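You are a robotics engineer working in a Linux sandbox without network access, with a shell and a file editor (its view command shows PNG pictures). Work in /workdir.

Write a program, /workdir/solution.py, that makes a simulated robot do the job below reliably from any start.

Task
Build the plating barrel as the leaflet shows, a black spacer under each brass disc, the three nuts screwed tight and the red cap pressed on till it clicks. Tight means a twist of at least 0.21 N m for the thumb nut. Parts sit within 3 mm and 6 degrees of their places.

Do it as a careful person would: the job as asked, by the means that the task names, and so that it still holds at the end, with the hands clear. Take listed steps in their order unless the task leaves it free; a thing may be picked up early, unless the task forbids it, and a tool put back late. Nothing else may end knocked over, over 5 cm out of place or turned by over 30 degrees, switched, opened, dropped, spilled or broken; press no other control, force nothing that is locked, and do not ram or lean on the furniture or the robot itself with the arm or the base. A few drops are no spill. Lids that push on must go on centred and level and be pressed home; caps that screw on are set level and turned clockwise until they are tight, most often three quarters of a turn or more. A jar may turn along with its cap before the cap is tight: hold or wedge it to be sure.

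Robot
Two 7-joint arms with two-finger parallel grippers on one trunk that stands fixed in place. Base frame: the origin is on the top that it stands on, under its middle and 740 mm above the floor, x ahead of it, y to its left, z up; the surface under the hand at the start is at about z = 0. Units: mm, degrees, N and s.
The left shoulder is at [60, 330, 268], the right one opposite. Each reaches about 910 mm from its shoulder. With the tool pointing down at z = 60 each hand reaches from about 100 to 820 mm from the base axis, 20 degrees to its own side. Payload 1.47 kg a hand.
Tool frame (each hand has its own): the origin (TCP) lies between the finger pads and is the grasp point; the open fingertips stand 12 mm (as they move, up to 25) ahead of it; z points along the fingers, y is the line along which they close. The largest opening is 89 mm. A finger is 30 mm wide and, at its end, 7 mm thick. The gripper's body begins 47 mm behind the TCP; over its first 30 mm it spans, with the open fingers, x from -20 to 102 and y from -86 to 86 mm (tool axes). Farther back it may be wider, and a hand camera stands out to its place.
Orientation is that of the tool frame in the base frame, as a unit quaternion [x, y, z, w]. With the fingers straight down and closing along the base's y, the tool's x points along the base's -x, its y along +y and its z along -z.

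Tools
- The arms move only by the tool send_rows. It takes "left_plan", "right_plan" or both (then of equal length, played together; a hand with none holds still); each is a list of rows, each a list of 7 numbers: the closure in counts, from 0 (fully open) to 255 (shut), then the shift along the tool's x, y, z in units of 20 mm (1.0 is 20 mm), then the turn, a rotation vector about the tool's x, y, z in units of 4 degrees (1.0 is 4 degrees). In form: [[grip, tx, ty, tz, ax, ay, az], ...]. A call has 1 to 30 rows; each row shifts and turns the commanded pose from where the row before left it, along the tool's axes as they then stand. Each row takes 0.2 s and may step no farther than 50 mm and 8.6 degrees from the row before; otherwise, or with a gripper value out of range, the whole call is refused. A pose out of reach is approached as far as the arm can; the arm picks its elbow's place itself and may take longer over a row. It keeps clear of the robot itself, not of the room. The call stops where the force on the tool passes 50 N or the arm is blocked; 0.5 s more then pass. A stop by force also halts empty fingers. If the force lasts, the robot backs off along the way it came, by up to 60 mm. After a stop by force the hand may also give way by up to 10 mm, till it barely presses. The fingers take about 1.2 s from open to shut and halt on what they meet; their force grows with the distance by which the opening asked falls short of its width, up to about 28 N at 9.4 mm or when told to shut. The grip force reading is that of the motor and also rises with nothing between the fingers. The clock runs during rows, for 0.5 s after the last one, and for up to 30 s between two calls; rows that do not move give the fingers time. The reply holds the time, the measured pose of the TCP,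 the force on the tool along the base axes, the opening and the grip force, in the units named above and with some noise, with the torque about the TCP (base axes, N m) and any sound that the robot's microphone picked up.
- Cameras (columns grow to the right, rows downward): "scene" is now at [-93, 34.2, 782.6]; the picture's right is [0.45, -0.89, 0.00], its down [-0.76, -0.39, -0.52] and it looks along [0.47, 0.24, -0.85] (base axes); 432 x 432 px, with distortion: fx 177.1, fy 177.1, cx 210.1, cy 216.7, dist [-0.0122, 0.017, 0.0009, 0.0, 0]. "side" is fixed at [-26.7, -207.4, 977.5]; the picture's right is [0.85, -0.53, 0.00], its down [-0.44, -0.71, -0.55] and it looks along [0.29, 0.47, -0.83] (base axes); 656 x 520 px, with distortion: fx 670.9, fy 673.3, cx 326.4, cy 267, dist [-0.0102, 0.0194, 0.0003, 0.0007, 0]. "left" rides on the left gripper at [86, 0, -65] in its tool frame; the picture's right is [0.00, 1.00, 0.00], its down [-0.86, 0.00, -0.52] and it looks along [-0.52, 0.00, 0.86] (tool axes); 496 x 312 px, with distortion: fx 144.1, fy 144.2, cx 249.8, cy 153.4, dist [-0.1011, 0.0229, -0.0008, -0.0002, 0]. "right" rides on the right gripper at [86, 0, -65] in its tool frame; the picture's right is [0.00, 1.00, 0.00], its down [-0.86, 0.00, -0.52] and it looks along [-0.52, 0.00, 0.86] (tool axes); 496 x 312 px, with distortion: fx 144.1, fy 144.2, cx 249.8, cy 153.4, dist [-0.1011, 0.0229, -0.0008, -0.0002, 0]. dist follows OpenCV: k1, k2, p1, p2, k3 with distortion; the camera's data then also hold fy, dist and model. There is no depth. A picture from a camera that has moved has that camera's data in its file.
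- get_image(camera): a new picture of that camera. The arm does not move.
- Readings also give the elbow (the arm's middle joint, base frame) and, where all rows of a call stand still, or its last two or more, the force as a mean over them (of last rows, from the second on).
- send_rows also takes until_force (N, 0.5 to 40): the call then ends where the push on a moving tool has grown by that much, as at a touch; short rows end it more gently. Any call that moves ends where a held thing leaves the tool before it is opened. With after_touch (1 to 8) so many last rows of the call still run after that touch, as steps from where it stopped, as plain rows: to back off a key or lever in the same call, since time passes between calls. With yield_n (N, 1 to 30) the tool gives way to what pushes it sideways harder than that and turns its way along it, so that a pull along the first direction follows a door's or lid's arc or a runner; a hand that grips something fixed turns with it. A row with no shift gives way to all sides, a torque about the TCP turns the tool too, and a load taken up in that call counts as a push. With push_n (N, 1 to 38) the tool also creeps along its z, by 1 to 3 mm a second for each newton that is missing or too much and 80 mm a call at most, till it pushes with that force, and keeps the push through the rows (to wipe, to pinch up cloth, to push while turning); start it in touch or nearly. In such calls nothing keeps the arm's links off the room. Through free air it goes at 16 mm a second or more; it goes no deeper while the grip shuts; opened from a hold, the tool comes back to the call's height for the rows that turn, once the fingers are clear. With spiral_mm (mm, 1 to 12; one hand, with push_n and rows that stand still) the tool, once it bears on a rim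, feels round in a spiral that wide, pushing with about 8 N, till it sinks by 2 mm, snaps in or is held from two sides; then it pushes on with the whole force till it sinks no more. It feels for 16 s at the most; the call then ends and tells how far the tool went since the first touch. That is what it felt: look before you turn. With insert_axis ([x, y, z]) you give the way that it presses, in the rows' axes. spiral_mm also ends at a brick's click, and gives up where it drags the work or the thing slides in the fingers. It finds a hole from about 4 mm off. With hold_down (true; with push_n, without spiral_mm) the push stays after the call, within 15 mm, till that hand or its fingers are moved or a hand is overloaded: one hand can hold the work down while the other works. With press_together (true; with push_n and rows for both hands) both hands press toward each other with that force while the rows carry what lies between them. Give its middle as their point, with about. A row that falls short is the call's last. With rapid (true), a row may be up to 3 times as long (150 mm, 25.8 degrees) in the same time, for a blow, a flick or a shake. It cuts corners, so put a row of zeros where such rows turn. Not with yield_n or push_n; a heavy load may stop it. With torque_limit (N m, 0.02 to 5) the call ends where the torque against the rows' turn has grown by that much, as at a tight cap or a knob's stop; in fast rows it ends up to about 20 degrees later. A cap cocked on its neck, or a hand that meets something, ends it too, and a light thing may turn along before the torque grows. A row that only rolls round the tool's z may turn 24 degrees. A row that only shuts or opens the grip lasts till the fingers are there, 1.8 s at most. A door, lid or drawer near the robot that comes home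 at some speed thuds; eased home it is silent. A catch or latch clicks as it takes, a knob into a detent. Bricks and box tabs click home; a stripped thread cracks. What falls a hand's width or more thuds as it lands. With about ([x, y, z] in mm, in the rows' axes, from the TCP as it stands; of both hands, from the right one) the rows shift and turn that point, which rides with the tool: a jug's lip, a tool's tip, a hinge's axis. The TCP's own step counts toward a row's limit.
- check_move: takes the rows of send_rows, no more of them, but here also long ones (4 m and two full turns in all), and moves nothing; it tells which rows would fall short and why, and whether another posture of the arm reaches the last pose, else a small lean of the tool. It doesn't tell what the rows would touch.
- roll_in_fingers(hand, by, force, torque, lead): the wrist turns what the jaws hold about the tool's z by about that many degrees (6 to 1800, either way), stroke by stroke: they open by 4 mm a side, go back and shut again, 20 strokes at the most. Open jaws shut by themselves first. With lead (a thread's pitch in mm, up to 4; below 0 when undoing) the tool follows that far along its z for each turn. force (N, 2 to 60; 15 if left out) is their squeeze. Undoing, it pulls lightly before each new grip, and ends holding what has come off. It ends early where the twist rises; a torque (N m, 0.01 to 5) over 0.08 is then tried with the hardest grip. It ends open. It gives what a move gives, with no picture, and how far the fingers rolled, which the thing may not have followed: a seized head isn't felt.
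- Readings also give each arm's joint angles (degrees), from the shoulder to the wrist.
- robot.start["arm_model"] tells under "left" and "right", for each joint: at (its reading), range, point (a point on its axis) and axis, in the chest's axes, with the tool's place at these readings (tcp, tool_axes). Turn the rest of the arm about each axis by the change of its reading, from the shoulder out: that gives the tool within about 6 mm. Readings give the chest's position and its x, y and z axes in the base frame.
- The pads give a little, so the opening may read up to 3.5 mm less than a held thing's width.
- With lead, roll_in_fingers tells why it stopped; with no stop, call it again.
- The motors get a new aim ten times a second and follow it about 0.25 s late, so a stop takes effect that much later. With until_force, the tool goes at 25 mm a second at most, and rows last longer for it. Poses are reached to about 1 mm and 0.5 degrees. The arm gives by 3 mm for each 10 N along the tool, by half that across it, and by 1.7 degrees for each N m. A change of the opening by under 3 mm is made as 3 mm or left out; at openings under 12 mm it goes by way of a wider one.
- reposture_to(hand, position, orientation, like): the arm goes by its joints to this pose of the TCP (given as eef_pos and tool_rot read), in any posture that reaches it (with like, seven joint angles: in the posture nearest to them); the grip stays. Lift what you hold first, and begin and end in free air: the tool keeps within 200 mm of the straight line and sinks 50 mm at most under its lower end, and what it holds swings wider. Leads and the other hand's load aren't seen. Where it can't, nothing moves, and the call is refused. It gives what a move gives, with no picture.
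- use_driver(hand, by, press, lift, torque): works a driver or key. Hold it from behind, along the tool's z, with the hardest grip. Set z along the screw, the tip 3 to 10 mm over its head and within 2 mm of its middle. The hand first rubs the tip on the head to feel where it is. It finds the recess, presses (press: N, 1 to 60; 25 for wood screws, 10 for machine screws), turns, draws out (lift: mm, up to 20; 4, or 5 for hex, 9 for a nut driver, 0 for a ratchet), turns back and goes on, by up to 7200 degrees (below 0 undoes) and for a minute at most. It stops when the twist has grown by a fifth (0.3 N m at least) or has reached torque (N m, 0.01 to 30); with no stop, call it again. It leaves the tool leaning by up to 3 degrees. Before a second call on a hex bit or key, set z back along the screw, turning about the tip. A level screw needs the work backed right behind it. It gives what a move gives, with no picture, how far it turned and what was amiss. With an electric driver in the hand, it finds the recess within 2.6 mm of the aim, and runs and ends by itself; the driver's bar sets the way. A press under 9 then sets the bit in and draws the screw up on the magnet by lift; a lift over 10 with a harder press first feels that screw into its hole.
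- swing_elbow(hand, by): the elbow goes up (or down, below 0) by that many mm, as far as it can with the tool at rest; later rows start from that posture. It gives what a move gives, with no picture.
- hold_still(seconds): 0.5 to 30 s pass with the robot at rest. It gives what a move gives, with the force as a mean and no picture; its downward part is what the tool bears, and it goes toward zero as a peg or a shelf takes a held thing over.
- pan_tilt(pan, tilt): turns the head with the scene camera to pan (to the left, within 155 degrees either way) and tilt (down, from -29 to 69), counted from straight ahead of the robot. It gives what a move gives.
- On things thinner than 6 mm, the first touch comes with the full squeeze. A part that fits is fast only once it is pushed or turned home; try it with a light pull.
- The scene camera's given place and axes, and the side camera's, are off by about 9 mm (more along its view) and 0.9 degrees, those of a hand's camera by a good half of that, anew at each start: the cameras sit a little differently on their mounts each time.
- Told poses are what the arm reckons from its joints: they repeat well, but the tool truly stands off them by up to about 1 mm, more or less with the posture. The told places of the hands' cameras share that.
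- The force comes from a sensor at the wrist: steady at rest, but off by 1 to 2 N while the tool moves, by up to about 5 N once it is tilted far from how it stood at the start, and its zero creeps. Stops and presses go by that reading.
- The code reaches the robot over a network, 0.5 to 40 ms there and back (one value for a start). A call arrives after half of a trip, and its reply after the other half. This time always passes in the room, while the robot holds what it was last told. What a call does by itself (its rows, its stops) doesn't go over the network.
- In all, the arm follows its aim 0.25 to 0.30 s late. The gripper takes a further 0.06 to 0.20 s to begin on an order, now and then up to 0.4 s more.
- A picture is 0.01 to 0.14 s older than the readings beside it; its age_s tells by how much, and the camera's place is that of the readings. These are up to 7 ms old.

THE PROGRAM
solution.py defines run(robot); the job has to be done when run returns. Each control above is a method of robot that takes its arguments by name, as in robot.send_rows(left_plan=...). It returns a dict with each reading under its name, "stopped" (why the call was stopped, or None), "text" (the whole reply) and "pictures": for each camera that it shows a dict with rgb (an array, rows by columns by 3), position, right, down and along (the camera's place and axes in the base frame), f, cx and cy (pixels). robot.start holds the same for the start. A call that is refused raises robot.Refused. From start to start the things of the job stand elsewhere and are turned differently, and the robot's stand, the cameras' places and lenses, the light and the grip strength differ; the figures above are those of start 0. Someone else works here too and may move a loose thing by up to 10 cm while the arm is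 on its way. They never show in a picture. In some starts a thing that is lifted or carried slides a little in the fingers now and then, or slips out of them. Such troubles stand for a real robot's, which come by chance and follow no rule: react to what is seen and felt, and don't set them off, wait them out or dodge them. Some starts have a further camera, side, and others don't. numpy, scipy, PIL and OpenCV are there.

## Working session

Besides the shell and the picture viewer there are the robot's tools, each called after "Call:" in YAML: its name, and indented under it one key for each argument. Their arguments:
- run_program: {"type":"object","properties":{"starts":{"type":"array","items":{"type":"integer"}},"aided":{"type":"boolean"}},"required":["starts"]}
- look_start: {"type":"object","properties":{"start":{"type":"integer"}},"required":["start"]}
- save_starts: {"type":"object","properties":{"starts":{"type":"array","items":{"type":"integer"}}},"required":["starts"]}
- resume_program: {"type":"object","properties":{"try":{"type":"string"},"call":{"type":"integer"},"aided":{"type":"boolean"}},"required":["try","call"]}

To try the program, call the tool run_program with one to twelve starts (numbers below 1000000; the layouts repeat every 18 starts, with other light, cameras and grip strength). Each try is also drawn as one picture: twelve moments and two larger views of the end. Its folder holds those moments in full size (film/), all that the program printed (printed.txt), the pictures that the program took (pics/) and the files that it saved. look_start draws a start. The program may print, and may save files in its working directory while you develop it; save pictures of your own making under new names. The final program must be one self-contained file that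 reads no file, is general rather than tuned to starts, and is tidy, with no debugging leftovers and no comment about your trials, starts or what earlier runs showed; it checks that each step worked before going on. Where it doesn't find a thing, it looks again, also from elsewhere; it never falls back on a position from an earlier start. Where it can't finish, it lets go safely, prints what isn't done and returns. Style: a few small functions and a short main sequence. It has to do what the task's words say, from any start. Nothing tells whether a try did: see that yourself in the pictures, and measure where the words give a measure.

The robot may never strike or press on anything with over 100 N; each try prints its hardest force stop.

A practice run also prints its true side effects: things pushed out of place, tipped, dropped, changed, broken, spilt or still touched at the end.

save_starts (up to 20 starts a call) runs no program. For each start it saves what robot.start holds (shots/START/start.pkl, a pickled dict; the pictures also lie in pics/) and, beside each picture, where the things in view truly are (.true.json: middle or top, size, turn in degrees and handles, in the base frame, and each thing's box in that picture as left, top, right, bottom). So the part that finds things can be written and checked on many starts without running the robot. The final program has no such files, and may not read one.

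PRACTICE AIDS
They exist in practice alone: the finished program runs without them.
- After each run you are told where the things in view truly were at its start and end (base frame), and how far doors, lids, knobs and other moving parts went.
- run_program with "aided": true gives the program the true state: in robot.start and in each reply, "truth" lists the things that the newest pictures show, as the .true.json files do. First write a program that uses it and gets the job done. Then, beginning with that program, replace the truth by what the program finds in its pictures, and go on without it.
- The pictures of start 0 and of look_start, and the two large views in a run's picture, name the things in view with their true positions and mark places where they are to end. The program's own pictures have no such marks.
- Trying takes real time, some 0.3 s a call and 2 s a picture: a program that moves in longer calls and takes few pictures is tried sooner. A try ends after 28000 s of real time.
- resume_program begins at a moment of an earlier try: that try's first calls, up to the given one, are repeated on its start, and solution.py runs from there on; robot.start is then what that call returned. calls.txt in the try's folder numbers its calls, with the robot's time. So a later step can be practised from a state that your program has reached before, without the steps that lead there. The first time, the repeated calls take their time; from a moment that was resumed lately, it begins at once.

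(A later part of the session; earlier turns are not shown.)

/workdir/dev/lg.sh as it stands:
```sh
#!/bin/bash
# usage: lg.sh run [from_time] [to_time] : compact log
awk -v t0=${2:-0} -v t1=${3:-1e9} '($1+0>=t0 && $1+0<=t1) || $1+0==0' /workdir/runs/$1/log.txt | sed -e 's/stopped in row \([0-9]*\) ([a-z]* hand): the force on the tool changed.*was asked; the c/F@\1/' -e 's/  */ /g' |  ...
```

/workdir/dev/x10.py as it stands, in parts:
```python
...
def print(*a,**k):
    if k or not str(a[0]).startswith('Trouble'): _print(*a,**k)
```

```bash
cd /workdir && cat src/63_panel.py src/65_recover.py src/70_steps.py src/90_main.py
```

```text
HALF = np.array([24, 2.5, 45])  # a panel's half width, thickness and length
SKIN = np.array([cell for cell in product(*(np.r_[-1, np.arange(1 - n, n, 2) / n, 1] for n in (10, 1, 18)))
                 if np.sum(np.abs(cell) == 1) == 1])  # patches of one size all over it, in those units


def stray_beige(picture, panels):
    """How much each pixel speaks for a panel other than these; a thing that might hide one says little against it."""
    logs = np.log(picture.colours[:182])
    warmth, redness = logs @ BEIGE, logs[..., 0] - logs[..., 1]
    beige = np.clip(np.min([warmth / 0.19, (0.75 - warmth) / 0.3, (0.15 - redness) / 0.08], 0), 0, 1)
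    votes = cv2.morphologyEx(beige, cv2.MORPH_OPEN, np.ones((3, 3))) - 0.5
    votes[(votes < 0) & (np.ptp(logs, axis=2) > 0.12)] /= 4
    for panel in panels:
        x, y, _, top = panel.solids[0]
        corners = np.array([panel.at(*corner)[:3] for corner in product((-x - 1, x + 1), (-y - 0.5, y + 0.5), (-2, top + 2))])
        cv2.fillConvexPoly(votes, cv2.convexHull(np.int32(picture.project(corners) + 0.5)), 0)
    return votes


def support(picture, votes, points):
    return cv2.remap(votes, np.float32(picture.project(points)), None, cv2.INTER_LINEAR)


def coverage(picture, votes, middles, axes):
    """For each pose of a panel, the votes within its silhouette."""
    eye, camera = picture.camera()
    facing = np.maximum(np.einsum("ni,nij->nj", eye - middles, axes) @ np.trunc(SKIN).T, 0)
    area = 500 * facing / np.maximum((middles - eye) @ camera[:, 2:], 100) ** 3
    return np.sum(area * support(picture, votes, middles[:, None] + SKIN * HALF @ axes.transpose(0, 2, 1)), 1)


def spot_panel(bench, pictures):
    """The middle and the axes of the panel, in any attitude, that explains the most stray beige; and its score."""
    known = bench.named("panel") + bench.named("stray panel") + bench.slots(bench.filled)
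    views = [(picture, stray_beige(picture, known)) for picture in pictures]
    cells = np.vstack([GROUND[::5, ::5] + z * UP for z in range(5, 110, 20)])
    hints = sum(support(picture, cv2.dilate(votes, np.ones((5, 5))), cells) / np.sum((cells - picture.camera()[0]) ** 2, 2)
                for picture, votes in views)
    hints[clearance(cells, bench.named("leaflet") + bench.named("wall")) < 10] = -1
    cells = cells.reshape(-1, 3)[np.argsort(-hints.ravel())[:100]]
    random = np.random.default_rng(0)
    middles, axes = np.tile(cells, (15, 1)), turn(random.normal(0, 120, (1500, 3)))
    for spread in np.geomspace(14, 0.4, 24):
        middles[:, 2] = np.maximum(middles[:, 2], abs(axes[:, 2]) @ HALF)
        scores = sum(coverage(*view, middles, axes) for view in views) * (1 - middles[:, 2] / 1000)
        best = np.tile(np.argsort(-scores)[:40], 10)
        jolt = random.normal(0, spread, (2, 400, 3)) * random.random((400, 1)) * (np.arange(400) >= 40)[:, None]
        middles, axes = middles[best] + jolt[0], turn(2 * jolt[1]) @ axes[best]
    return middles[0], axes[0], scores.max()


def seek_panel(bench, place):
    """Find the stray panel, round its last place or else all over the bench, and see from all sides how it lies."""
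    pictures = []
    for _ in range(4):
        bench.use(min(bench.arms, key=lambda arm: abs(flat(place - arm.shoulder) - 350)))
        pictures += bench.views(place, (-30, 85))
        middle, axes, score = spot_panel(bench, pictures) if pictures else (place, None, 0)
        if score < 0.15:
            pictures += bench.overview()
            middle, axes, score = spot_panel(bench, pictures)
        elif flat(middle - place) < 60:
            return middle, axes
        place = middle if score > 0.1 else bench.wheel.pose[:3]
    raise GiveUp("a panel is nowhere to be seen")


def probe(point, yaw, **traits):
    """A stand-in for a stray panel, to plan the fingertips to a point of it."""
    thing = Thing("lying panel", [*point[:2], max(point[2], 0), yaw])
    thing.kind = thing.kind._replace(tips=3, **traits)
    return thing


def pinches(bench, middle, axes):
    """Ways to take a panel that lies askew: by its faces if it is steep, else by its sides. They reach down till they touch."""
    points, grabs = middle + SKIN * HALF @ axes.T, []
    if abs(axes[2, 1]) < 0.6:
        for depth in (30, 20, 12):
            top, across = points[points[:, 2] > points[:, 2].max() - depth], bearing(axes[:, 1])
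            grabs.append((at_height(top.mean(0), top[:, 2].min()), across + 90, np.ptp(top @ unit(across)), 2 - depth / 15, 8))
    elif abs(axes[2, 0]) < 0.45:
        grabs = [(middle + along * axes[:, 2] - (24 * abs(axes[2, 0]) + 2.5) * UP, bearing(axes[:, 2]), 48, abs(along) / 15, 18)
                 for along in (0, -18, 18, -34, 34)]
    options = [plan._replace(cost=plan.cost + extra, pos=plan.pos - deeper * UP) for point, yaw, width, extra, deeper in grabs
               if all(panel.distance(point) > width / 2 + 7 for panel in bench.named("panel"))
               for plan in plans(bench, probe(point, yaw, width=width, leans=(0,)))]
    return sorted((plan for plan in options if plan.cost < 16), key=lambda plan: plan.cost)


def presses(bench, middle, axes):
    """Ways to press on a panel and draw it toward open ground, with the shift. The fingertips hold only along their width."""
    def bother(way):
        path = clearance((footprint + np.linspace(0, way, int(flat(way) / 10))[:, None]), bench.things)
        end = Thing("lying panel", [*(middle + way)[:2], 0, bearing(axes[:, 2])])
        return (50 * np.sum(np.mean(path < 1, 1)) + flat(way) / 10 + flat(end.pose[:2] - np.clip(end.pose[:2], *bench.area()))
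                - min(path[-1].min(), 30) / 2 + 20 * (not plans(bench, end, product(bench.arms, [0]))))

    def passable(plan, way):
        shifts = np.vstack([np.linspace(0, way, 6)[1:], way - plan.thing.pose[2] * UP])
        return clearance(plan.pos + gripper(0) @ plan.rot.T + shifts[:, None], bench.things).min() > 2

    footprint = (middle + SKIN[::7] * HALF @ axes.T) * [1, 1, 0]
    spots = [middle + axes @ [x, 0, z] + 2.5 * UP for x, z in product((0, -14, 14), (0, -30, 30))]
    touches = [plan for point in spots for plan in plans(bench, probe(point, bearing(axes[:, 2]), width=-14, period=30))]
    for way in sorted((reach * unit(angle) for reach in (40, 70, 100, 130) for angle in range(0, 360, 15)), key=bother)[:20]:
        lead = unit(bearing(way))
        options = sorted((plan for plan in touches if abs(unit(plan.heading) @ lead) > 0.85),
                         key=lambda plan: plan.cost + flat(plan.thing.pose[:3] - middle - 20 * lead) / 10 + plan.pos[2] / 10)
        if options := list(islice((plan for plan in options if passable(plan, way)), 6)):
            return options, way
    return None


def draw_out(bench, options, way):
    """Press on a panel with the shut fingers and draw it along; gives how far the hand went."""
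    plan = hover(bench, options)
    arm = plan.arm
    arm.fingers(0)
    arm.slide(plan.pos + 40 * UP, step=30)
    if not arm.lower(plan.pos - 15 * UP, 15, 3):
        for _ in range(5):
            if flat(plan.pos + way - arm.pos) > 10:
                arm.slide(at_height(plan.pos + way, arm.pos[2]), step=4.5, push_n=5)
    arm.slide(arm.pos + 30 * UP, step=10)
    arm.rise()
    return at_height(arm.pos - plan.pos, 0)


def panel_at_hand(bench):
    return any(grips(bench, panel) for panel in bench.named("panel"))


def leave(bench, panel, points):
    """Leave a stray panel lying if it is clear of the wheel and another can be had: an empty rack leaves more room."""
    panel.become("stray panel", panel.pose)
    panel.solids = [(*abs((points - panel.pose[:3]) @ turn(panel.pose[3] * UP)).max(0)[:2], 0, points[:, 2].max())]
    bench.things.append(panel)
    if np.all(flat(points - bench.wheel.pose[:3]) > 58 + 0.3 * points[:, 2]) and panel_at_hand(bench):
        return True
    bench.remove(panel)
    return False


def stand_panel(bench, panel):
    """Work a stray panel into the open, a move at a time, and stand it up."""
    for _ in range(8):
        bench.remove(panel)
        middle, axes = seek_panel(bench, panel.pose[:3])
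        points, up = middle + SKIN * HALF @ axes.T, abs(axes[2]).argmax()
        alone = clearance(points * [1, 1, 0], bench.things).min() > 8
        settled = alone or abs(axes[2, up]) > 0.993 and middle[2] - HALF[up] < 5
        slots = [slot.pose for slot in bench.holders("panel") + bench.slots(set(SLOTS) - set(bench.filled))
                 if flat(slot.pose[:3] - middle) < 12 and abs(axes[2, 2]) > 0.98]
        pose = slots[0] if slots else [*middle[:2], 0, bearing(axes[:, 2 * (up < 2)])]
        panel.become("panel", pose)
        if slots or up == 2 and settled:
            return bench.things.append(panel)
        if leave(bench, panel, points):
            return
        panel.become("lying panel" if up else "lying edgewise panel", pose)
        if options := settled and plans(bench, panel, turning_holds(bench, panel.name)):
            rack = bench.named("rack")[0]
            locate(bench, rack, bench.views(rack.pose[:3]))
            pick(bench, options)
            bench.hold.quarter_turn()
            return set_aside(bench)
        panel.become("lying panel", [*middle[:2], points[:, 2].min(), pose[3]])
        if options := pinches(bench, middle, axes):
            pick(bench, options)
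            hold = bench.hold
            hold.thing, hold.offset = panel, hold.offset + (panel.pose - hold.thing.pose)[:3] @ hold.arm.rot
            set_aside(bench, turning_holds(bench, panel.name))
        elif found := presses(bench, middle, axes):
            panel.pose[:3] += draw_out(bench, *found)
        elif leave(bench, panel, points * [1, 1, 0]):  # it will sink once the panel that it leans on is gone
            return
        else:
            raise GiveUp("a panel lies where the hands cannot get at it")
    raise GiveUp("a panel cannot be stood up")
def close_views(bench, thing):
    pictures = []
    for lean in (-35, 0, 20):
        with suppress(Trouble):
            pictures.append(approach(bench, plans(bench, thing, product(bench.arms, [lean]))).arm.look())
    return pictures


def judge(pictures, suspect, expected):
    """The posture whose outline fits a part best, the expected one if in doubt; with its pose and its score."""
    found = []
    for name in [suspect.name] if suspect.name.endswith("rod") else postures(suspect.name):
        kind = KINDS[name]
        pose, score = search(pictures, kind.shape, kind.channel, suspect.pose, 3 if name == "rod" else 8, turns_to_try(name))
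        pose, support = fit(pictures, kind.shape, kind.channel, pose, (0, 1, 3) if "lying" in name else (0, 1))
        found.append((score + support + 0.1 * (name == expected), name, pose, score))
    return max(found, key=lambda one: one[0])[1:]


def suspects(bench, thing, laid):
    """Where a part may be: where it was just laid, or else where the pictures show something like it, in any posture."""
    if laid:
        yield thing
    pictures, tried = bench.views(thing.pose[:3]) + bench.overview(), []
    found = (one for name in postures(thing.name) for one in bench.spot_parts(pictures, name, 1))
    for suspect, score in sorted(found, key=lambda one: -one[1]):
        if score > 0.08 and len(tried) < 4 and all(flat(suspect.pose - pose) > 20 for pose in tried):
            tried.append(suspect.pose)
            yield suspect


def seek(bench, thing, laid):
    """Find a part that has been moved, dropped or laid down, and see how it lies."""
    bench.remove(thing)
    for suspect in suspects(bench, thing, laid):
        name, pose, score = judge(close_views(bench, suspect) or bench.views(suspect.pose[:3]), suspect, thing.name)
        if score > 0.25:
            if suspect is thing and name == thing.name:  # its ends may look alike, but it lies as it was laid
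                pose[3] = thing.pose[3] + wrap(pose[3] - thing.pose[3], 180)
            thing.become(name, pose)
            return bench.things.append(thing)
    raise GiveUp(f"the {thing.name} is nowhere to be seen")


def turning_holds(bench, name):
    """The holds on a fallen part after whose quarter turn there is somewhere to set it down."""
    holds = []
    for arm, lean in product(bench.arms, TURNING):
        trial = Thing(name, [0, 0, 0, 0])
        hold = Hold(bench, arm, trial, lean, *grasp(trial, 0, lean), trial.kind.width)
        hold.quarter_turn()
        holds += [(arm, lean)] * any(rests(bench, hold))
    if not holds:
        raise GiveUp(f"there is no room to stand the {name} up")
    return holds


def recover(bench, thing):
    """Find a thing again. A part that has fallen over is brought into the open and stood up, a quarter turn at a time."""
    if thing.name in ("wheel", "plate", "rack"):
        return bench.find_again(thing)
    if thing.name.endswith("panel"):
        return stand_panel(bench, thing)
    for moves in range(8):
        seek(bench, thing, moves > 0)
        if not thing.kind.turns:
            return
        pick(bench, margin(bench, thing) > 0 and plans(bench, thing, turning_holds(bench, thing.name)) or grips(bench, thing))
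        if bench.hold.lean in TURNING:
            bench.hold.quarter_turn()
        set_aside(bench, turning_holds(bench, thing.name) if thing.kind.turns else None)
    raise GiveUp(f"the {thing.name} cannot be stood up")
PITCH = 1.25
TIGHT = 0.21


def fit_rod(bench):
    place = fetch(bench, "rod", (0, 0, 16, 0))
    bench.hold.arm.slide(*bench.hold.tool(sight(bench, place, TRAVEL), 150))
    seat(bench.hold, enter(bench.hold, sight(bench, place, 190), 26))
    bench.wheel.shape = wheel_shape()
    confirm(bench, "rod", place)
    bench.handle = "rod", 2


def thread(bench, name, z):
    """Slip a spacer or a disc over the rod, as far down as the hand can follow it; it slides the rest of the way."""
    place = fetch(bench, name, (0, 0, max(z, 78.5), 0))
    seat(bench.hold, enter(bench.hold, sight(bench, place, 220), 147))
    confirm(bench, name, (0, 0, z, 0))


def fit_panel(bench, angle):
    if bench.named("stray panel") and not bench.hold and not panel_at_hand(bench):
        raise Lost(bench.named("stray panel")[0])
    place = fetch(bench, "panel", slot_place(angle))
    seat(bench.hold, enter(bench.hold, sight(bench, place, 255), 107.5, 12))
    bench.wheel.shape = wheel_shape(bench.filled + [angle])
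    confirm(bench, "panel", place)
    bench.filled.append(angle)


def fit_plate(bench):
    """The plate hides the wheel from the hand that holds it, so that hand looks at the wheel first."""
    goal, bench.wheel.shape = Thing("plate", bench.wheel.at(0, 0, 107.5)), wheel_shape(bench.filled)
    if not bench.hold:
        options, holds = routes(bench, goal)
        arm = hover(bench, sorted(plans(bench, goal, holds), key=lambda plan: plan.arm is not options[0].arm)).arm
        arm.slide(at_height(arm.pos, 200), step=30)
        locate(bench, bench.wheel, [arm.look()])
    place = fetch(bench, "plate", (0, 0, 107.5, 0))
    seat(bench.hold, enter(bench.hold, sight(bench, place, 200), 131), 4)
    bench.wheel.shape = np.vstack([placed(PLATE, [0, 0, 107.5, 0]), copies(ring(3.5, 130, 1, 117.5, (61.5, 0)), STUDS)])
    bench.wheel.solids = bench.wheel.solids + [(0, 0, 76, 135)]
    confirm(bench, "plate", place)
    bench.handle = "rod", 32


def tighten(arm, rest, twists):
    """Turn slowly and bear down, so that the barrel cannot turn along; True once the nut has twice taken enough twist."""
    arm.send([[arm.grip, 0, 0, 0, 0, 0, 0]] * 4, push_n=6)
    for _ in range(5):
        arm.roll(12, 2, push_n=6)
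        twists.append(arm.torque[2] - rest)
        spare = 0.05 if len(twists) < 15 else 0.02  # less for a grip that keeps slipping on the knurl
        if sum(twist > TIGHT + spare for twist in twists) > 1:
            return True
    return False


def screw(bench, hold, pose):
    """Spin the nut down its stud, stroke by stroke, till it bears on the plate; then turn it tight."""
    arm, top, turned, seated, twists = hold.arm, hold.arm.pos[2], 0, False, []
    first, angle = sweep(bench, arm, pose)
    while turned < 3600:
        if seated:
            if tighten(arm, rest, twists):
                return
            seated = max(twists[-3:]) > 0.1
        else:
            room = angle / 2 - wrap(first - bearing(arm.rot[:, 0]) - angle / 2)
            stroke, step = (min(room, 240), 8) if turned + room > 1900 else (room, 24)
            seated = arm.roll(stroke, step, push_n=3, torque_limit=0.1)["stopped"] and turned > 900
        arm.fingers(40)
        back = angle / 2 + wrap(first - bearing(arm.rot[:, 0]) - angle / 2)
        turned += back if turned else stroke
        arm.roll(-back)
        arm.slide(at_height(pose, top - min(turned * PITCH / 360, 4)), pointing(first), step=5)
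        rest = arm.torque[2]
        arm.fingers(0)
        hold.check()
    raise GiveUp("the nut does not get tight")


def fit_nut(bench, angle):
    place = fetch(bench, "nut", (*61.5 * unit(angle)[:2], 117.5, 0))
    hold = bench.hold
    pose = enter(hold, sight(bench, place, 215), 129.5, 2.8)
    try:
        screw(bench, hold, pose)
    finally:
        hold.release()
    hold.arm.rise(215)
    hold.arm.fly(hold.arm.pos, pointing(pose[3]))
    confirm(bench, "nut", place)


def fit_bush(bench):
    place = fetch(bench, "bush", (0, 0, 119.5, 0))
    seat(bench.hold, enter(bench.hold, enter(bench.hold, sight(bench, place, 225), 147), 131))
    confirm(bench, "bush", place)
    bench.handle = "bush", 119.5


def fit_cap(bench):
    """Push the cap onto the rod till it clicks and is home."""
    place = fetch(bench, "cap", (0, 0, 142, 0))
    hold, pose = bench.hold, sight(bench, place, 225)
    for shift in FEEL[:7]:
        aim, hold.arm.heard = pose + [*(hold.arm.rot @ [*shift, 0]), 0], ""
        hold.arm.slide(*hold.tool(aim, 156), step=20)
        hold.lower(aim, 128, 7, 20)
        hold.check()
        if "snap" in hold.arm.heard or hold.pose()[2] < 143.5:
            hold.release()
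            return confirm(bench, "cap", place)
    raise Trouble("the cap does not click")


def put_back(bench):
    """Return the barrel to its place, if it had to be drawn aside."""
    if flat(bench.dragged) > 25:
        drag(bench, -bench.dragged)
    if flat(bench.dragged) > 40:
        raise Trouble("the barrel is not back in its place")
def persist(bench, step, *details):
    """Do a step. After a mishap, put down what is held or find what has gone astray, and try again another way."""
    mishap, astray = None, {}
    for _ in range(10):
        try:
            if mishap and bench.hold and "wheel" not in astray:
                set_aside(bench)
            for name in reversed(list(astray)):
                recover(bench, astray[name])
                del astray[name]
            return step(bench, *details)
        except Trouble as trouble:
            print(f"Trouble: {trouble}.")
            mishap = trouble
            bench.failed += [bench.plan] if bench.plan else []
            if isinstance(trouble, Lost):
                astray[trouble.thing.name.split()[-1]] = trouble.thing
    raise GiveUp(mishap)


def let_go(bench):
    """Put down what is held: in a free place, or else on whatever is below."""
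    with suppress(Trouble):
        set_aside(bench)
    if bench.hold:
        with suppress(Trouble):
            bench.hold.lower(bench.hold.pose(), 0, 25, 4)
        bench.hold.release()


def run(robot):
    steps = [("finding the parts", Bench.survey), ("rod", fit_rod)]
    for layer in range(3):
        steps += [(f"spacer {layer + 1}", thread, "spacer", 30 + 24 * layer), (f"disc {layer + 1}", thread, "disc", 46 + 24 * layer)]
    steps += [(f"panel {count}", fit_panel, angle) for count, angle in enumerate(SLOTS, 1)] + [("end plate", fit_plate)]
    steps += [(f"nut {count}", fit_nut, angle) for count, angle in enumerate(STUDS, 1)]
    steps += [("bush", fit_bush), ("cap", fit_cap), ("putting the barrel back", put_back)]
    bench = Bench(robot)
    try:
        while steps:
            persist(bench, *steps[0][1:])
            steps.pop(0)
        print("The plating barrel is built.")
    except (GiveUp, robot.Refused) as reason:
        print(f"Stopped because {reason}. Not done: {', '.join(step[0] for step in steps)}.")
        if bench.hold:
            let_go(bench)
    bench.working.park()
```

```bash
cd /workdir && cat dev/pl.sh; for s in 0 2; do echo == $s; t=$(grep "DROPPED bush" runs/044_start$s/log.txt | awk '{print $1}'); awk -v t=$t '$1>=t' runs/044_start$s/log.txt | grep -E "DROPPED|JUDGE|ASIDE|TROUBLE|GIVEUP|hover|held|short" | cut -c1-190 | head -70; done
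```

```text
#!/bin/bash
# panel recovery log
/workdir/dev/lg.sh $1 ${2:-0} ${3:-1e9} 175 | grep -E "DROPPED|SPOT|DRAW|ASIDE|TROUBLE|GIVEUP|hover|held|!|FOUND|JUDGE|refused|short" | sed -e 's/ T \[[^]]*\]//' -e "s/'//g"
== 0
 948.9 #607 DROPPED bush [161.1 283.9  48.1  -0.4] [172.4 284.7  92.1]
 951.9 #609 TROUBLE the bush is not where it should be ['g', 'pick', 'check', '__init__']
1017.9 #641 hover upturned bush l [218 296   0] h=-105 lean=-35 cost=5.6
1020.6 #644 TROUBLE neither hand can get there ['close_views', 'approach', 'g', 'hover']
1027.3 #648 hover upturned bush l [218 296   0] h=60 lean=20 cost=3.3
1029.3 #650 JUDGE upturned bush [218 296   0   0] pics[126, 127] -> upturned bush [219.  295.4   0.    0. ] 0.86 true [ 219.  295.    0. -138.  180.]
1037.2 #654 hover upturned bush l [219 295   0] h=-135 lean=-50 cost=5.9
1051.3 #661   held upturned bush 32.0
1058.4 #663 hover lying bush l [220 534   0] h=90 lean=40 cost=3.0
1068.9 #668 ASIDE lying bush [220. 534.   0. 270.]
1074.5 #672 hover lying bush l [220 534   0] h=0 lean=-35 cost=4.4
1084.0 #679 hover lying bush l [220 534   0] h=90 lean=0 cost=0.6
1089.3 #685 hover lying bush l [220 534   0] h=90 lean=20 cost=1.8
1091.3 #687 JUDGE lying bush [220 534   0 270] pics[128, 129, 130] -> lying bush [220.3 532.5   0.  272. ] 0.46 true [221. 539.  -2.   0.  90.]
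1097.3 #691   short left hand would fall short: row 11, 13, 14, 15, 16, 17 (row 11: joint 4 at its end (1 is at the shoulder); short by 16.0 mm and 0.0 degrees; another posture of 
1097.3 #691 TROUBLE neither hand can get there ['pick', 'approach', 'g', 'hover']
1161.8 #723 hover lying bush l [212 540   0] h=0 lean=-35 cost=4.8
1170.9 #730 hover lying bush l [212 540   0] h=90 lean=0 cost=0.6
1177.5 #736 hover lying bush l [212 540   0] h=-180 lean=20 cost=3.1
1179.5 #738 JUDGE lying bush [212 540   0 180] pics[144, 145, 146] -> lying bush [220.1 532.4   0.  270. ] 0.51 true [221. 539.  -2.   0.  90.]
1187.5 #742   short left hand would fall short: row 9, 10, 11, 12, 14, 15, 16, 17 (row 9: joint 4 at its end (1 is at the shoulder); short by 5.0 mm and 0.0 degrees; another postur
1187.5 #742 TROUBLE neither hand can get there ['pick', 'approach', 'g', 'hover']
1249.2 #774 hover lying bush l [220 540   0] h=138 lean=-35 cost=5.3
1257.7 #781 hover lying bush l [220 540   0] h=48 lean=0 cost=0.1
1263.3 #787 hover lying bush l [220 540   0] h=48 lean=20 cost=1.4
1265.3 #789 JUDGE lying bush [220 540   0  48] pics[160, 161, 162] -> lying bush [218.8 532.8   0.  268.8] 0.30 true [221. 539.  -2.   0.  90.]
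1271.4 #793 hover lying bush l [218 532   0] h=89 lean=0 cost=0.6
1284.0 #799   held lying bush 31.2
1286.6 #801 hover lying bush l [220 534   0] h=90 lean=0 cost=0.6
1297.0 #806 ASIDE lying bush [220. 534.   0. 270.]
1302.8 #810 hover lying bush l [220 534   0] h=0 lean=-35 cost=4.4
1312.2 #817 hover lying bush l [220 534   0] h=90 lean=0 cost=0.6
1320.6 #823 hover lying bush l [220 534   0] h=-90 lean=20 cost=5.2
1322.5 #825 JUDGE lying bush [220 534   0 270] pics[163, 164, 165] -> lying bush [221.1 535.3   0.  269.6] 0.32 true [221. 541.  -3.   0.  90.]
1331.4 #829   short left hand would fall short: row 9, 10, 11, 12, 14, 15, 16, 17 (row 9: joint 4 at its end (1 is at the shoulder); short by 8.0 mm and 0.0 degrees; another postur
1331.4 #829 TROUBLE neither hand can get there ['pick', 'approach', 'g', 'hover']
1395.1 #861 hover lying bush l [218 536   0] h=-174 lean=-35 cost=5.8
1403.0 #868 hover lying bush l [218 536   0] h=96 lean=0 cost=0.7
1408.6 #874 hover lying bush l [218 536   0] h=96 lean=20 cost=6.9
1410.5 #876 JUDGE lying bush [218 536   0 276] pics[179, 180, 181] -> lying bush [219.9 535.6   0.  272.1] 0.47 true [221. 541.  -3.   0.  90.]
1416.8 #880   short left hand would fall short: row 11, 13, 14, 15, 16, 17 (row 11: joint 4 at its end (1 is at the shoulder); short by 15.0 mm and 1.0 degrees; another posture of 
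1416.8 #880 TROUBLE neither hand can get there ['pick', 'approach', 'g', 'hover']
1479.1 #912 hover lying bush l [220 536   0] h=-174 lean=-35 cost=5.8
1487.0 #919 hover lying bush l [220 536   0] h=96 lean=0 cost=0.7
1493.7 #925 hover lying bush l [220 536   0] h=6 lean=20 cost=6.9
1495.6 #927 JUDGE lying bush [220 536   0 276] pics[195, 196, 197] -> lying bush [220.7 535.5   0.  270.8] 0.40 true [221. 541.  -3.   0.  90.]
1503.8 #931   short left hand would fall short: row 10, 11, 13, 14, 15, 16, 17 (row 10: joint 4 at its end (1 is at the shoulder); short by 13.0 mm and 0.0 degrees; another posture
1503.8 #931 TROUBLE neither hand can get there ['pick', 'approach', 'g', 'hover']
1565.7 #963 hover lying bush l [218 536   0] h=-174 lean=-35 cost=5.8
1573.6 #970 hover lying bush l [218 536   0] h=96 lean=0 cost=0.7
1580.2 #976 hover lying bush l [218 536   0] h=-174 lean=20 cost=8.3
1582.1 #978 JUDGE lying bush [218 536   0 276] pics[211, 212, 213] -> lying bush [220.  535.3   0.  270.4] 0.53 true [221. 541.  -3.   0.  90.]
1588.9 #982   short left hand would fall short: row 9, 10, 11, 12, 14, 15, 16, 17 (row 9: joint 4 at its end (1 is at the shoulder); short by 5.0 mm and 0.0 degrees; another postur
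1588.9 #982 TROUBLE neither hand can get there ['pick', 'approach', 'g', 'hover']
1647.0 #1014 hover lying bush l [218 536   0] h=-174 lean=-35 cost=5.8
1654.9 #1021 hover lying bush l [218 536   0] h=96 lean=0 cost=0.7
1663.1 #1027 hover lying bush l [218 536   0] h=-84 lean=20 cost=9.0
1665.0 #1029 JUDGE lying bush [218 536   0 276] pics[227, 228, 229] -> lying bush [220.4 535.3   0.  273.9] 0.35 true [221. 541.  -3.   0.  90.]
1674.2 #1033   short left hand would fall short: row 12, 13, 14, 15, 16, 17 (row 12: the arm would meet the robot's body; short by 8.0 mm and 0.0 degrees; another posture of the arm
1674.2 #1033 TROUBLE neither hand can get there ['pick', 'approach', 'g', 'hover']
1736.4 #1065 hover lying bush l [220 536   0] h=-174 lean=-35 cost=5.8
1744.3 #1072 hover lying bush l [220 536   0] h=96 lean=0 cost=0.7
1749.7 #1078 hover lying bush l [220 536   0] h=96 lean=20 cost=11.9
1751.6 #1080 JUDGE lying bush [220 536   0 276] pics[243, 244, 245] -> lying bush [220.4 535.4   0.  272.7] 0.46 true [221. 541.  -3.   0.  90.]
1757.9 #1084   short left hand would fall short: row 11, 13, 14, 15, 16, 17 (row 11: joint 4 at its end (1 is at the shoulder); short by 8.0 mm and 0.0 degrees; another posture of t
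1757.9 #1084 TROUBLE neither hand can get there ['pick', 'approach', 'g', 'hover']
1818.0 #1116 hover lying bush l [218 536   0] h=-174 lean=-35 cost=5.8
1825.9 #1123 hover lying bush l [218 536   0] h=96 lean=0 cost=0.7
1832.5 #1129 hover lying bush l [218 536   0] h=6 lean=20 cost=11.9
1834.5 #1131 JUDGE lying bush [218 536   0 276] pics[259, 260, 261] -> lying bush [220.7 535.6   0.  271.3] 0.40 true [221. 541.  -3.   0.  90.]
== 2
 784.9 #509 DROPPED bush [423.6 113.1 247.3 -60.1] [310.  171.5 289.6]
 787.2 #511 TROUBLE the bush is not where it should be ['g', 'pick', 'check', '__init__']
 821.5 #538 TROUBLE neither hand can get there ['close_views', 'approach', 'g', 'hover']
 821.5 #538 TROUBLE neither hand can get there ['close_views', 'approach', 'g', 'hover']
 821.5 #538 TROUBLE neither hand can get there ['close_views', 'approach', 'g', 'hover']
 848.0 #544 JUDGE lying bush [456 130   0 348] pics[110, 111, 112] -> lying bush [452.3 129.2   0.  341.6] 0.54 true [ 453.  128.  -10. -161.   60.]
 848.0 #544 TROUBLE neither hand can get there ['pick', 'approach', 'g', 'hover']
 895.3 #573 TROUBLE neither hand can get there ['close_views', 'approach', 'g', 'hover']
 895.3 #573 TROUBLE neither hand can get there ['close_views', 'approach', 'g', 'hover']
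 895.3 #573 TROUBLE neither hand can get there ['close_views', 'approach', 'g', 'hover']
 923.2 #579 JUDGE lying bush [456 128   0 348] pics[126, 127, 128] -> lying bush [452.5 129.3   0.  342.1] 0.51 true [ 453.  128.  -10. -161.   60.]
 923.2 #579 TROUBLE neither hand can get there ['pick', 'approach', 'g', 'hover']
 968.0 #608 TROUBLE neither hand can get there ['close_views', 'approach', 'g', 'hover']
 968.0 #608 TROUBLE neither hand can get there ['close_views', 'approach', 'g', 'hover']
 968.0 #608 TROUBLE neither hand can get there ['close_views', 'approach', 'g', 'hover']
 997.2 #614 JUDGE lying bush [456 128   0 348] pics[142, 143, 144] -> lying bush [452.9 129.    0.  347.2] 0.51 true [ 453.  128.  -10. -161.   60.]
 997.2 #614 TROUBLE neither hand can get there ['pick', 'approach', 'g', 'hover']
1043.3 #643 TROUBLE neither hand can get there ['close_views', 'approach', 'g', 'hover']
1043.3 #643 TROUBLE neither hand can get there ['close_views', 'approach', 'g', 'hover']
1043.3 #643 TROUBLE neither hand can get there ['close_views', 'approach', 'g', 'hover']
1069.1 #649 JUDGE lying bush [456 128   0 348] pics[158, 159, 160] -> lying bush [451.8 128.9   0.  345.9] 0.52 true [ 453.  128.  -10. -161.   60.]
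1069.1 #649 TROUBLE neither hand can get there ['pick', 'approach', 'g', 'hover']
1113.2 #678 TROUBLE neither hand can get there ['close_views', 'approach', 'g', 'hover']
1113.2 #678 TROUBLE neither hand can get there ['close_views', 'approach', 'g', 'hover']
1113.2 #678 TROUBLE neither hand can get there ['close_views', 'approach', 'g', 'hover']
1140.0 #684 JUDGE lying bush [456 128   0 348] pics[174, 175, 176] -> lying bush [450.7 129.3   0.  341.7] 0.53 true [ 453.  128.  -10. -161.   60.]
1140.0 #684 TROUBLE neither hand can get there ['pick', 'approach', 'g', 'hover']
1186.7 #713 TROUBLE neither hand can get there ['close_views', 'approach', 'g', 'hover']
1186.7 #713 TROUBLE neither hand can get there ['close_views', 'approach', 'g', 'hover']
1186.7 #713 TROUBLE neither hand can get there ['close_views', 'approach', 'g', 'hover']
1211.0 #719 JUDGE lying bush [456 128   0 348] pics[190, 191, 192] -> lying bush [452.3 129.    0.  344.4] 0.54 true [ 453.  128.  -10. -161.   60.]
1211.0 #719 TROUBLE neither hand can get there ['pick', 'approach', 'g', 'hover']
1256.9 #748 TROUBLE neither hand can get there ['close_views', 'approach', 'g', 'hover']
1256.9 #748 TROUBLE neither hand can get there ['close_views', 'approach', 'g', 'hover']
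1256.9 #748 TROUBLE neither hand can get there ['close_views', 'approach', 'g', 'hover']
1285.6 #754 JUDGE lying bush [456 128   0 348] pics[206, 207, 208] -> lying bush [455.1 128.2   0.  345.8] 0.52 true [ 453.  128.  -10. -161.   60.]
1285.6 #754 TROUBLE neither hand can get there ['pick', 'approach', 'g', 'hover']
1331.8 #783 TROUBLE neither hand can get there ['close_views', 'approach', 'g', 'hover']
1331.8 #783 TROUBLE neither hand can get there ['close_views', 'approach', 'g', 'hover']
1331.8 #783 TROUBLE neither hand can get there ['close_views', 'approach', 'g', 'hover']
1360.8 #789 JUDGE lying bush [456 128   0 348] pics[222, 223, 224] -> lying bush [452.3 129.    0.  343.1] 0.50 true [ 453.  128.  -10. -161.   60.]
1360.8 #789 TROUBLE neither hand can get there ['pick', 'approach', 'g', 'hover']
1406.6 #818 TROUBLE neither hand can get there ['close_views', 'approach', 'g', 'hover']
1406.6 #818 TROUBLE neither hand can get there ['close_views', 'approach', 'g', 'hover']
1406.6 #818 TROUBLE neither hand can get there ['close_views', 'approach', 'g', 'hover']
1435.5 #824 JUDGE lying bush [456 128   0 348] pics[238, 239, 240] -> lying bush [453.8 128.3   0.  345.1] 0.50 true [ 453.  128.  -10. -161.   60.]
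1435.5 #824 TROUBLE neither hand can get there ['pick', 'approach', 'g', 'hover']
1435.5 #824 GIVEUP neither hand can get there
```

```bash
cd /workdir && for s in 5 8; do echo == $s; t=$(grep "DROPPED panel" runs/044_start$s/log.txt | tail -1 | awk '{print $1}'); dev/pl.sh 044_start$s $t $(python3 -c "print($t+400)") | cut -c1-170 | head -60; done
```

```text
== 5
 328.1 #228 DROPPED panel [196.4 328.6 107.6 87.5] [196. 334.2 212.7]
 330.3 #230 TROUBLE the panel is not where it should be [g, pick, check, __init__]
 343.6 #242 SPOT pics42-47 [194.3 390.7 44.9] up [83 5 54] yaw 88 score 0.69 true [194. 391. 43. 90. 122.]
 349.4 #244 hover lying panel l [195 408 19] h=58 lean=20 cost=1.6
 353.1 #247 ! l [195.5 407.7 91.3] F [-0.2 0.2 0.6] op 0.0 FORCE
 360.9 #251 DRAW [-1.3 67.5 0. ] of [ 0. 70. 0.]
 373.4 #263 SPOT pics48-53 [196.6 390. 47.3] up [73 66 12] yaw -105 score 0.67 true [194. 391. 43. 90. 122.]
 389.8 #275 SPOT pics48-59 [194.2 390.7 45.3] up [82 8 55] yaw -92 score 1.31 true [194. 391. 43. 90. 122.]
 398.1 #277 hover lying panel l [196 407 19] h=88 lean=20 cost=2.0
 401.9 #280 ! l [197. 407.3 93.3] F [-0.5 0.9 2.1] op 0.0 FORCE
 409.7 #284 DRAW [-0.5 67.5 0. ] of [ 0. 70. 0.]
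 422.5 #296 SPOT pics60-65 [194.4 391.7 45.9] up [80 11 58] yaw -93 score 0.68 true [194. 391. 43. 90. 122.]
 439.1 #308 SPOT pics60-71 [194.1 390.9 44.9] up [83 8 54] yaw 88 score 1.32 true [194. 391. 43. 90. 122.]
 446.1 #310 hover lying panel l [196 408 19] h=88 lean=20 cost=2.0
 449.8 #313 ! l [195.2 407.7 92.7] F [-0.4 0.9 1.5] op 0.0 FORCE
 457.6 #317 DRAW [ 0.4 68.5 0. ] of [ 0. 70. 0.]
 470.4 #329 SPOT pics72-77 [194. 391.4 45.3] up [82 9 56] yaw 88 score 0.67 true [194. 391. 43. 89. 122.]
 486.9 #341 SPOT pics72-83 [194.1 390.7 45.2] up [82 4 56] yaw 88 score 1.30 true [194. 391. 43. 89. 122.]
 493.7 #343 hover lying panel l [195 407 19] h=88 lean=20 cost=2.0
 497.3 #346 ! l [195.5 407.5 92.4] F [-0.3 0.3 0.1] op 0.0 FORCE
 505.2 #350 DRAW [-0.7 67.8 0. ] of [ 0. 70. 0.]
 518.0 #362 SPOT pics84-89 [193.9 391.1 45.8] up [81 9 57] yaw -93 score 0.69 true [194. 390. 43. 90. 122.]
 534.0 #374 SPOT pics84-95 [194.1 389.8 46. ] up [83 4 55] yaw 88 score 1.32 true [194. 390. 43. 90. 122.]
 540.0 #376 hover lying panel l [195 406 20] h=88 lean=20 cost=2.0
 543.8 #379 ! l [196.4 406.1 93.1] F [-0.1 0.7 1.2] op 0.0 FORCE
 551.6 #383 DRAW [-0.4 67.8 0. ] of [ 0. 70. 0.]
 564.5 #395 SPOT pics96-101 [197.1 389.7 50. ] up [73 67 5] yaw 77 score 0.67 true [194. 390. 43. 89. 121.]
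 580.4 #407 SPOT pics96-107 [194.2 390.1 45.1] up [82 4 55] yaw -92 score 1.31 true [194. 390. 43. 89. 121.]
 587.6 #409 hover lying panel l [195 407 19] h=88 lean=20 cost=2.0
 591.4 #412 ! l [195.9 407.7 92. ] F [-0.4 0.7 0.7] op 0.0 FORCE
 599.2 #416 DRAW [ 0.2 67.8 0. ] of [ 0. 70. 0.]
 612.0 #428 SPOT pics108-113 [197.1 389.3 47.1] up [72 67 7] yaw 78 score 0.67 true [194. 390. 43. 90. 121.]
 628.1 #440 SPOT pics108-119 [194.1 389.5 44.6] up [85 7 52] yaw 88 score 1.32 true [194. 390. 43. 90. 121.]
 634.8 #442 hover lying panel l [195 407 19] h=88 lean=20 cost=2.0
 638.5 #445 ! l [196.4 407.8 91.5] F [-0.5 0.2 1.2] op 0.0 FORCE
 646.3 #449 DRAW [-0.9 67.7 0. ] of [ 0. 70. 0.]
 659.3 #461 SPOT pics120-125 [194.2 390.3 45.1] up [82 11 55] yaw 87 score 0.68 true [194. 390. 43. 90. 121.]
 675.7 #473 SPOT pics120-131 [194.1 389.1 44.7] up [83 7 54] yaw -92 score 1.33 true [194. 390. 43. 90. 121.]
 683.5 #475 hover lying panel l [195 406 19] h=58 lean=20 cost=1.6
 687.2 #478 ! l [194.4 406.2 90.4] F [0.1 0.5 0.6] op 0.0 FORCE
 695.1 #482 DRAW [16.9 66.4 0. ] of [18.1 67.6 0. ]
 695.1 #482 GIVEUP a panel cannot be stood up
 697.5 #484 hover plate l [260 144 107] h=-16 lean=0 cost=0.4
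 704.0 #490 hover plate l [331 493 0] h=-24 lean=0 cost=1.4
 714.3 #498 ! l [331. 493. 259.7] F [-0.4 0.4 0.2] op 42.4 thud 
 714.3 #498 DROPPED plate [330.3 493.1 222.9 93.2] [331. 493. 259.7]
 716.8 #500 TROUBLE the plate is not where it should be [g, pick, check, __init__]
 724.4 #506 FOUND plate [332.5 498. 0. 88. ] true [332. 498. 0. 29. 0.]
== 8
 250.2 #169 ! l [279.8 144. 288.8] F [-0.4 0.4 0. ] op 10.8 thud 
 250.2 #169 DROPPED panel [329.9 297. 188.9 -84.9] [279.8 144. 288.8]
 252.2 #171 TROUBLE the panel is not where it should be [g, pick, check, __init__]
 263.0 #183 SPOT pics35-40 [326.5 230.3 19. ] up [ 9 99 7] yaw -9 score 2.05 true [ 326. 230. 13. -100. 90.]
 280.3 #195 SPOT pics35-46 [326.7 230.4 19.3] up [ 8 99 9] yaw -9 score 3.86 true [ 326. 230. 13. -100. 90.]
 280.3 #195 DRAW not: left lying
 291.8 #198 hover panel l [364 301 8] h=-85 lean=0 cost=4.6
 300.7 #205 held panel 5.1
 304.1 #207 hover panel l [285 92 16] h=6 lean=0 cost=0.9
 325.1 #222 hover panel l [398 303 8] h=-85 lean=0 cost=2.6
 333.9 #228 held panel 4.9
 335.4 #230 hover panel l [328 122 16] h=-114 lean=0 cost=1.3
 350.9 #241 TROUBLE the stray panel is not where it should be [persist, persist, fit_panel, __init__]
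 362.6 #254 SPOT pics52-57 [328.7 230.5 18.9] up [10 97 17] yaw -8 score 1.80 true [ 326. 230. 13. -100. 90.]
 369.3 #256 hover lying panel l [359 240 14] h=-38 lean=0 cost=5.4
 376.8 #259 ! l [360.5 239.8 33.6] F [-0.1 0.6 -0.1] op 0.0 FORCE
 383.5 #262 DRAW [ 66.9 -17.7 0. ] of [ 67.6 -18.1 0. ]
 396.7 #274 SPOT pics58-63 [332.3 230.7 15.6] up [ 5 99 12] yaw 172 score 1.83 true [ 330. 230. 13. -100. 93.]
 413.2 #286 SPOT pics58-69 [332.5 230.7 16.7] up [ 8 98 13] yaw 172 score 3.72 true [ 330. 230. 13. -100. 93.]
 423.9 #288 hover lying panel l [363 240 13] h=-38 lean=0 cost=4.5
 430.9 #291 ! l [364.5 239.7 33.5] F [0.1 0.9 0.8] op 0.0 FORCE
 437.6 #294 DRAW [ 67. -17.7 0. ] of [ 67.6 -18.1 0. ]
 452.2 #306 SPOT pics70-75 [336. 231.5 14.7] up [ 7 98 16] yaw -10 score 1.81 true [ 334. 230. 12. -101. 92.]
 468.1 #318 SPOT pics70-81 [336. 231.3 14.5] up [ 8 98 13] yaw -10 score 3.71 true [ 334. 230. 12. -101. 92.]
 477.4 #320 hover lying panel l [367 240 11] h=-40 lean=0 cost=4.4
 484.5 #323 ! l [368.1 239.1 33.5] F [0.5 0.2 0.1] op 0.0 FORCE
 491.4 #326 DRAW [ 66.5 -18.9 0. ] of [ 67.6 -18.1 0. ]
 504.6 #338 SPOT pics82-87 [340.1 231.5 15. ] up [ 4 99 12] yaw -11 score 1.84 true [ 338. 231. 12. -101. 92.]
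 522.2 #350 SPOT pics82-93 [339.5 231.9 15. ] up [ 4 99 11] yaw 169 score 3.74 true [ 338. 231. 12. -101. 92.]
 531.4 #352 hover lying panel l [371 240 13] h=-41 lean=0 cost=4.2
 538.5 #355 ! l [373. 240.1 33.2] F [0.2 0.4 0.7] op 0.0 FORCE
 545.4 #358 DRAW [ 67.5 -17.9 0. ] of [ 67.6 -18.1 0. ]
 557.0 #370 SPOT pics94-99 [343.9 232.7 15.4] up [ 2 99 9] yaw 170 score 1.87 true [ 341. 232. 11. -100. 92.]
 573.5 #382 SPOT pics94-105 [343.5 232.8 15.1] up [ 3 99 7] yaw 170 score 3.77 true [ 341. 232. 11. -100. 92.]
 584.0 #384 hover lying panel l [375 241 14] h=-40 lean=-20 cost=4.3
 591.2 #387 ! l [376.8 241.6 36. ] F [-4.7 2.4 14.3] op 0.0 FORCE
 598.3 #390 DRAW [ 68.9 -19.3 0. ] of [ 67.6 -18.1 0. ]
 611.6 #402 SPOT pics106-111 [343.3 232.3 14.4] up [ 3 99 8] yaw 169 score 1.85 true [ 341. 232. 11. -100. 92.]
 628.8 #414 SPOT pics106-117 [343.2 232.5 15.2] up [ 3 99 9] yaw 169 score 3.75 true [ 341. 232. 11. -100. 92.]
 639.5 #416 hover lying panel l [375 240 14] h=-41 lean=-20 cost=4.0
 646.7 #419 ! l [376.2 240.7 36.3] F [-3.8 0.9 10.3] op 0.0 FORCE
```

```bash
cd /workdir && for s in 6; do echo == $s; t=$(grep "DROPPED panel" runs/044_start$s/log.txt | tail -1 | awk '{print $1}'); dev/pl.sh 044_start$s $t $(python3 -c "print($t+330)") | cut -c1-170 | head -60; done; echo; t=$(grep "DROPPED plate" runs/044_start9/log.txt | tail -1 | awk '{print $1}'); dev/pl.sh 044_start9 $t $(python3 -c "print($t+400)") | cut -c1-170 | head -50
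```

```text
== 6
 177.0 #114 ! l [282. 259.5 260.9] F [0.2 0.3 0.2] op 10.1 thud 
 177.0 #114 DROPPED panel [278.5 258.6 161.2 -85.2] [282. 259.5 260.9]
 178.9 #116 TROUBLE the panel is not where it should be [g, pick, check, __init__]
 189.5 #128 SPOT pics29-34 [297.6 259.9 74.2] up [ 0 37 92] yaw -176 score 0.67 true [298. 259. 69. -86. 22.]
 189.5 #128 DRAW not: left lying
 197.8 #131 hover panel l [350 264 8] h=-86 lean=0 cost=4.2
 206.5 #138 held panel 5.3
 208.2 #140 hover panel l [192 97 16] h=-93 lean=0 cost=0.5
 227.9 #155 hover panel l [212 254 8] h=-86 lean=0 cost=4.9
 236.5 #162 held panel 4.8
 238.6 #164 hover panel l [216 51 16] h=-32 lean=0 cost=0.5
 250.9 #171 ! l [217.5 48.7 117.1] F [-0.1 0.3 0.6] op 4.8 FORCE
 258.9 #179 hover panel l [180 251 8] h=-85 lean=0 cost=6.2
 267.8 #186 held panel 4.8
 270.2 #188 hover panel l [268 48 16] h=28 lean=0 cost=1.4
 282.5 #195 ! l [269.5 48.2 117.2] F [-0.1 -0.2 1. ] op 4.8 FORCE
 285.8 #199 TROUBLE the stray panel is not where it should be [persist, persist, fit_panel, __init__]
 300.3 #212 SPOT pics44-49 [298.6 261.4 44.7] up [45 65 60] yaw -80 score 0.54 true [316. 261. 53. -86. 0.]
 300.3 #212 DRAW not: left lying
 307.7 #215 hover panel l [315 261 8] h=-86 lean=0 cost=7.9
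 320.1 #222 TROUBLE the panel is not where it should be [fetch, g, pick, __init__]
 332.1 #235 SPOT pics51-56 [323. 260.9 56.6] up [39 3 91] yaw -86 score 0.07 true [322. 261. 53. -85. 4.]
 359.5 #256 SPOT pics51-66 [321.3 268.4 70.3] up [18 7 97] yaw 76 score 0.26 true [322. 261. 53. -85. 4.]
 385.1 #270 SPOT pics51-72 [321. 270. 68.5] up [16 6 98] yaw 78 score 0.30 true [322. 261. 53. -85. 4.]
 397.6 #273 hover panel l [315 261 8] h=95 lean=0 cost=8.5
 399.1 #275 TROUBLE the panel is not where it should be [g, pick, locate_racked, __init__]
 414.4 #288 SPOT pics74-79 [321.3 258.5 68.9] up [ 9 4 99] yaw -62 score 0.06 true [322. 261. 53. -85. 4.]
 441.4 #309 SPOT pics74-89 [320.2 270. 65.1] up [25 3 96] yaw 90 score 0.23 true [322. 261. 53. -85. 4.]
 465.5 #323 SPOT pics74-95 [321. 265.8 66.2] up [ 8 3 99] yaw 71 score 0.30 true [322. 261. 53. -85. 4.]
 478.0 #326 hover panel l [322 261 8] h=-85 lean=20 cost=10.1
 479.6 #328 TROUBLE the panel is not where it should be [g, pick, locate_racked, __init__]
 493.2 #341 SPOT pics97-102 [321.8 261.8 63.9] up [ 0 3 99] yaw -8 score 0.07 true [322. 261. 53. -85. 4.]

 403.5 #290 ! l [309.8 609.8 206.7] F [ 0. -0.1 0. ] op 42.4 thud 
 403.5 #290 DROPPED plate [311.8 610. 169. 64.8] [309.8 609.8 206.7]
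 406.0 #292 TROUBLE the plate is not where it should be [g, pick, check, __init__]
 414.7 #298 FOUND plate [307. 600. 0. 64.] true [ 307. 600. 0. -115. 0.]
 419.1 #300 hover plate l [243 251 107] h=34 lean=0 cost=1.0
 426.9 #306 hover plate l [307 600 0] h=-56 lean=0 cost=2.7
 436.3 #313 held plate 37.6
 440.1 #315 hover plate l [242 251 107] h=34 lean=0 cost=1.0
 443.3 #319 ! l [235.9 246.7 187.9] F [ 0. -0.1 -2.2] op 37.2 FORCE
 445.4 #321 ! l [235.6 246.4 187.7] F [ 0. -0.1 -2.3] op 37.2 FORCE
 447.7 #323 ! l [235.6 246.4 187.8] F [ 0.1 0. -2.1] op 37.2 FORCE
 449.8 #325 ! l [236. 246.4 187.7] F [ 0.1 0. -2.2] op 37.2 FORCE
 451.9 #327 ! l [235.8 246.1 187.8] F [-0.1 0.1 -1.9] op 37.2 FORCE
 454.0 #329 ! l [236.3 246.9 187.8] F [ 0.2 0. -2. ] op 37.2 FORCE
 456.1 #331 ! l [235.2 246.2 187.7] F [ 0.1 -0.1 -2.2] op 37.2 FORCE
 458.2 #333 ! l [235.7 246.3 187.4] F [-0.2 0. -2.2] op 37.2 FORCE
 460.3 #335 ! l [235.3 246.3 187.5] F [-0.2 -0.1 -2.2] op 37.2 FORCE
 462.3 #337 ! l [235.2 246.8 187.3] F [-0.1 0. -2.1] op 37.2 FORCE
 464.3 #339 ! l [235.6 246.6 187.2] F [ 0. -0.2 -2.2] op 37.2 FORCE
 466.3 #341 ! l [235.3 245.8 187.3] F [-0.1 0.1 -2.2] op 37.2 FORCE
 468.4 #343 ! l [235.7 246.7 187.2] F [ 0. -0.3 -2.3] op 37.2 FORCE
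 469.1 #344 TROUBLE the plate will not go in [persist, persist, fit_plate, enter]
 473.4 #347 hover plate l [240 590 0] h=-0 lean=0 cost=0.9
 481.2 #350 ! l [230.8 590.4 40.4] F [ 0.1 -0.2 -2. ] op 37.2 FORCE
 483.3 #352 ASIDE plate [240. 590. 0. 120.]
 487.3 #355 hover plate l [242 251 107] h=-86 lean=0 cost=1.0
 493.1 #361 hover plate l [240 590 0] h=0 lean=0 cost=2.0
 503.0 #368 held plate 37.6
 505.3 #370 hover plate l [243 251 107] h=-85 lean=0 cost=1.0
 510.2 #375 ! l [242.3 251.4 170.2] F [ 0. -0.2 -2.2] op 37.2 FORCE
 513.5 #378 ! l [243.5 249.2 170.2] F [ 0. -0.2 -2. ] op 37.2 FORCE
 516.7 #381 ! l [242.7 251.6 170.1] F [ 0. -0.2 -2. ] op 37.2 FORCE
 519.8 #384 ! l [242.3 250.2 170.5] F [-0.1 -0.1 -2.3] op 37.2 FORCE
 523.1 #387 ! l [244.3 250.4 170.2] F [ 0. -0.2 -2.1] op 37.2 FORCE
 526.3 #390 ! l [243.6 247.8 170.2] F [ 0. -0.1 -2.1] op 37.2 FORCE
 529.6 #393 ! l [243.2 253.1 170.3] F [-0.1 -0.3 -2.3] op 37.2 FORCE
 532.7 #396 ! l [242.2 248.9 170.1] F [ 0. -0.3 -1.9] op 37.2 FORCE
 535.9 #399 ! l [245.2 252.2 170.3] F [-0.1 -0.1 -2.1] op 37.2 FORCE
 539.1 #402 ! l [244.5 249.3 170.3] F [ 0. -0.1 -2. ] op 37.2 FORCE
 542.4 #405 ! l [241.6 251.8 170.1] F [ 0.2 -0.3 -2.1] op 37.2 FORCE
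 545.4 #408 ! l [240.3 250. 169.9] F [ 0.1 -0.3 -2.1] op 37.2 FORCE
 548.6 #411 ! l [246.5 250.8 170.3] F [ 0. -0.3 -2.1] op 37.2 FORCE
 549.4 #412 TROUBLE the plate will not go in [persist, persist, fit_plate, enter]
 553.1 #415 hover plate l [240 590 0] h=0 lean=0 cost=0.9
 561.5 #418 ! l [240.2 589.6 39.3] F [ 0.1 -0.3 -2.3] op 37.2 FORCE
 563.8 #420 ASIDE plate [240. 590. 0. 120.]
 568.4 #423 hover plate l [243 251 107] h=35 lean=0 cost=6.0
 574.9 #429 hover plate l [240 590 0] h=0 lean=0 cost=6.9
 584.6 #436 held plate 37.6
 587.5 #438 hover plate l [242 251 107] h=34 lean=0 cost=6.0
```

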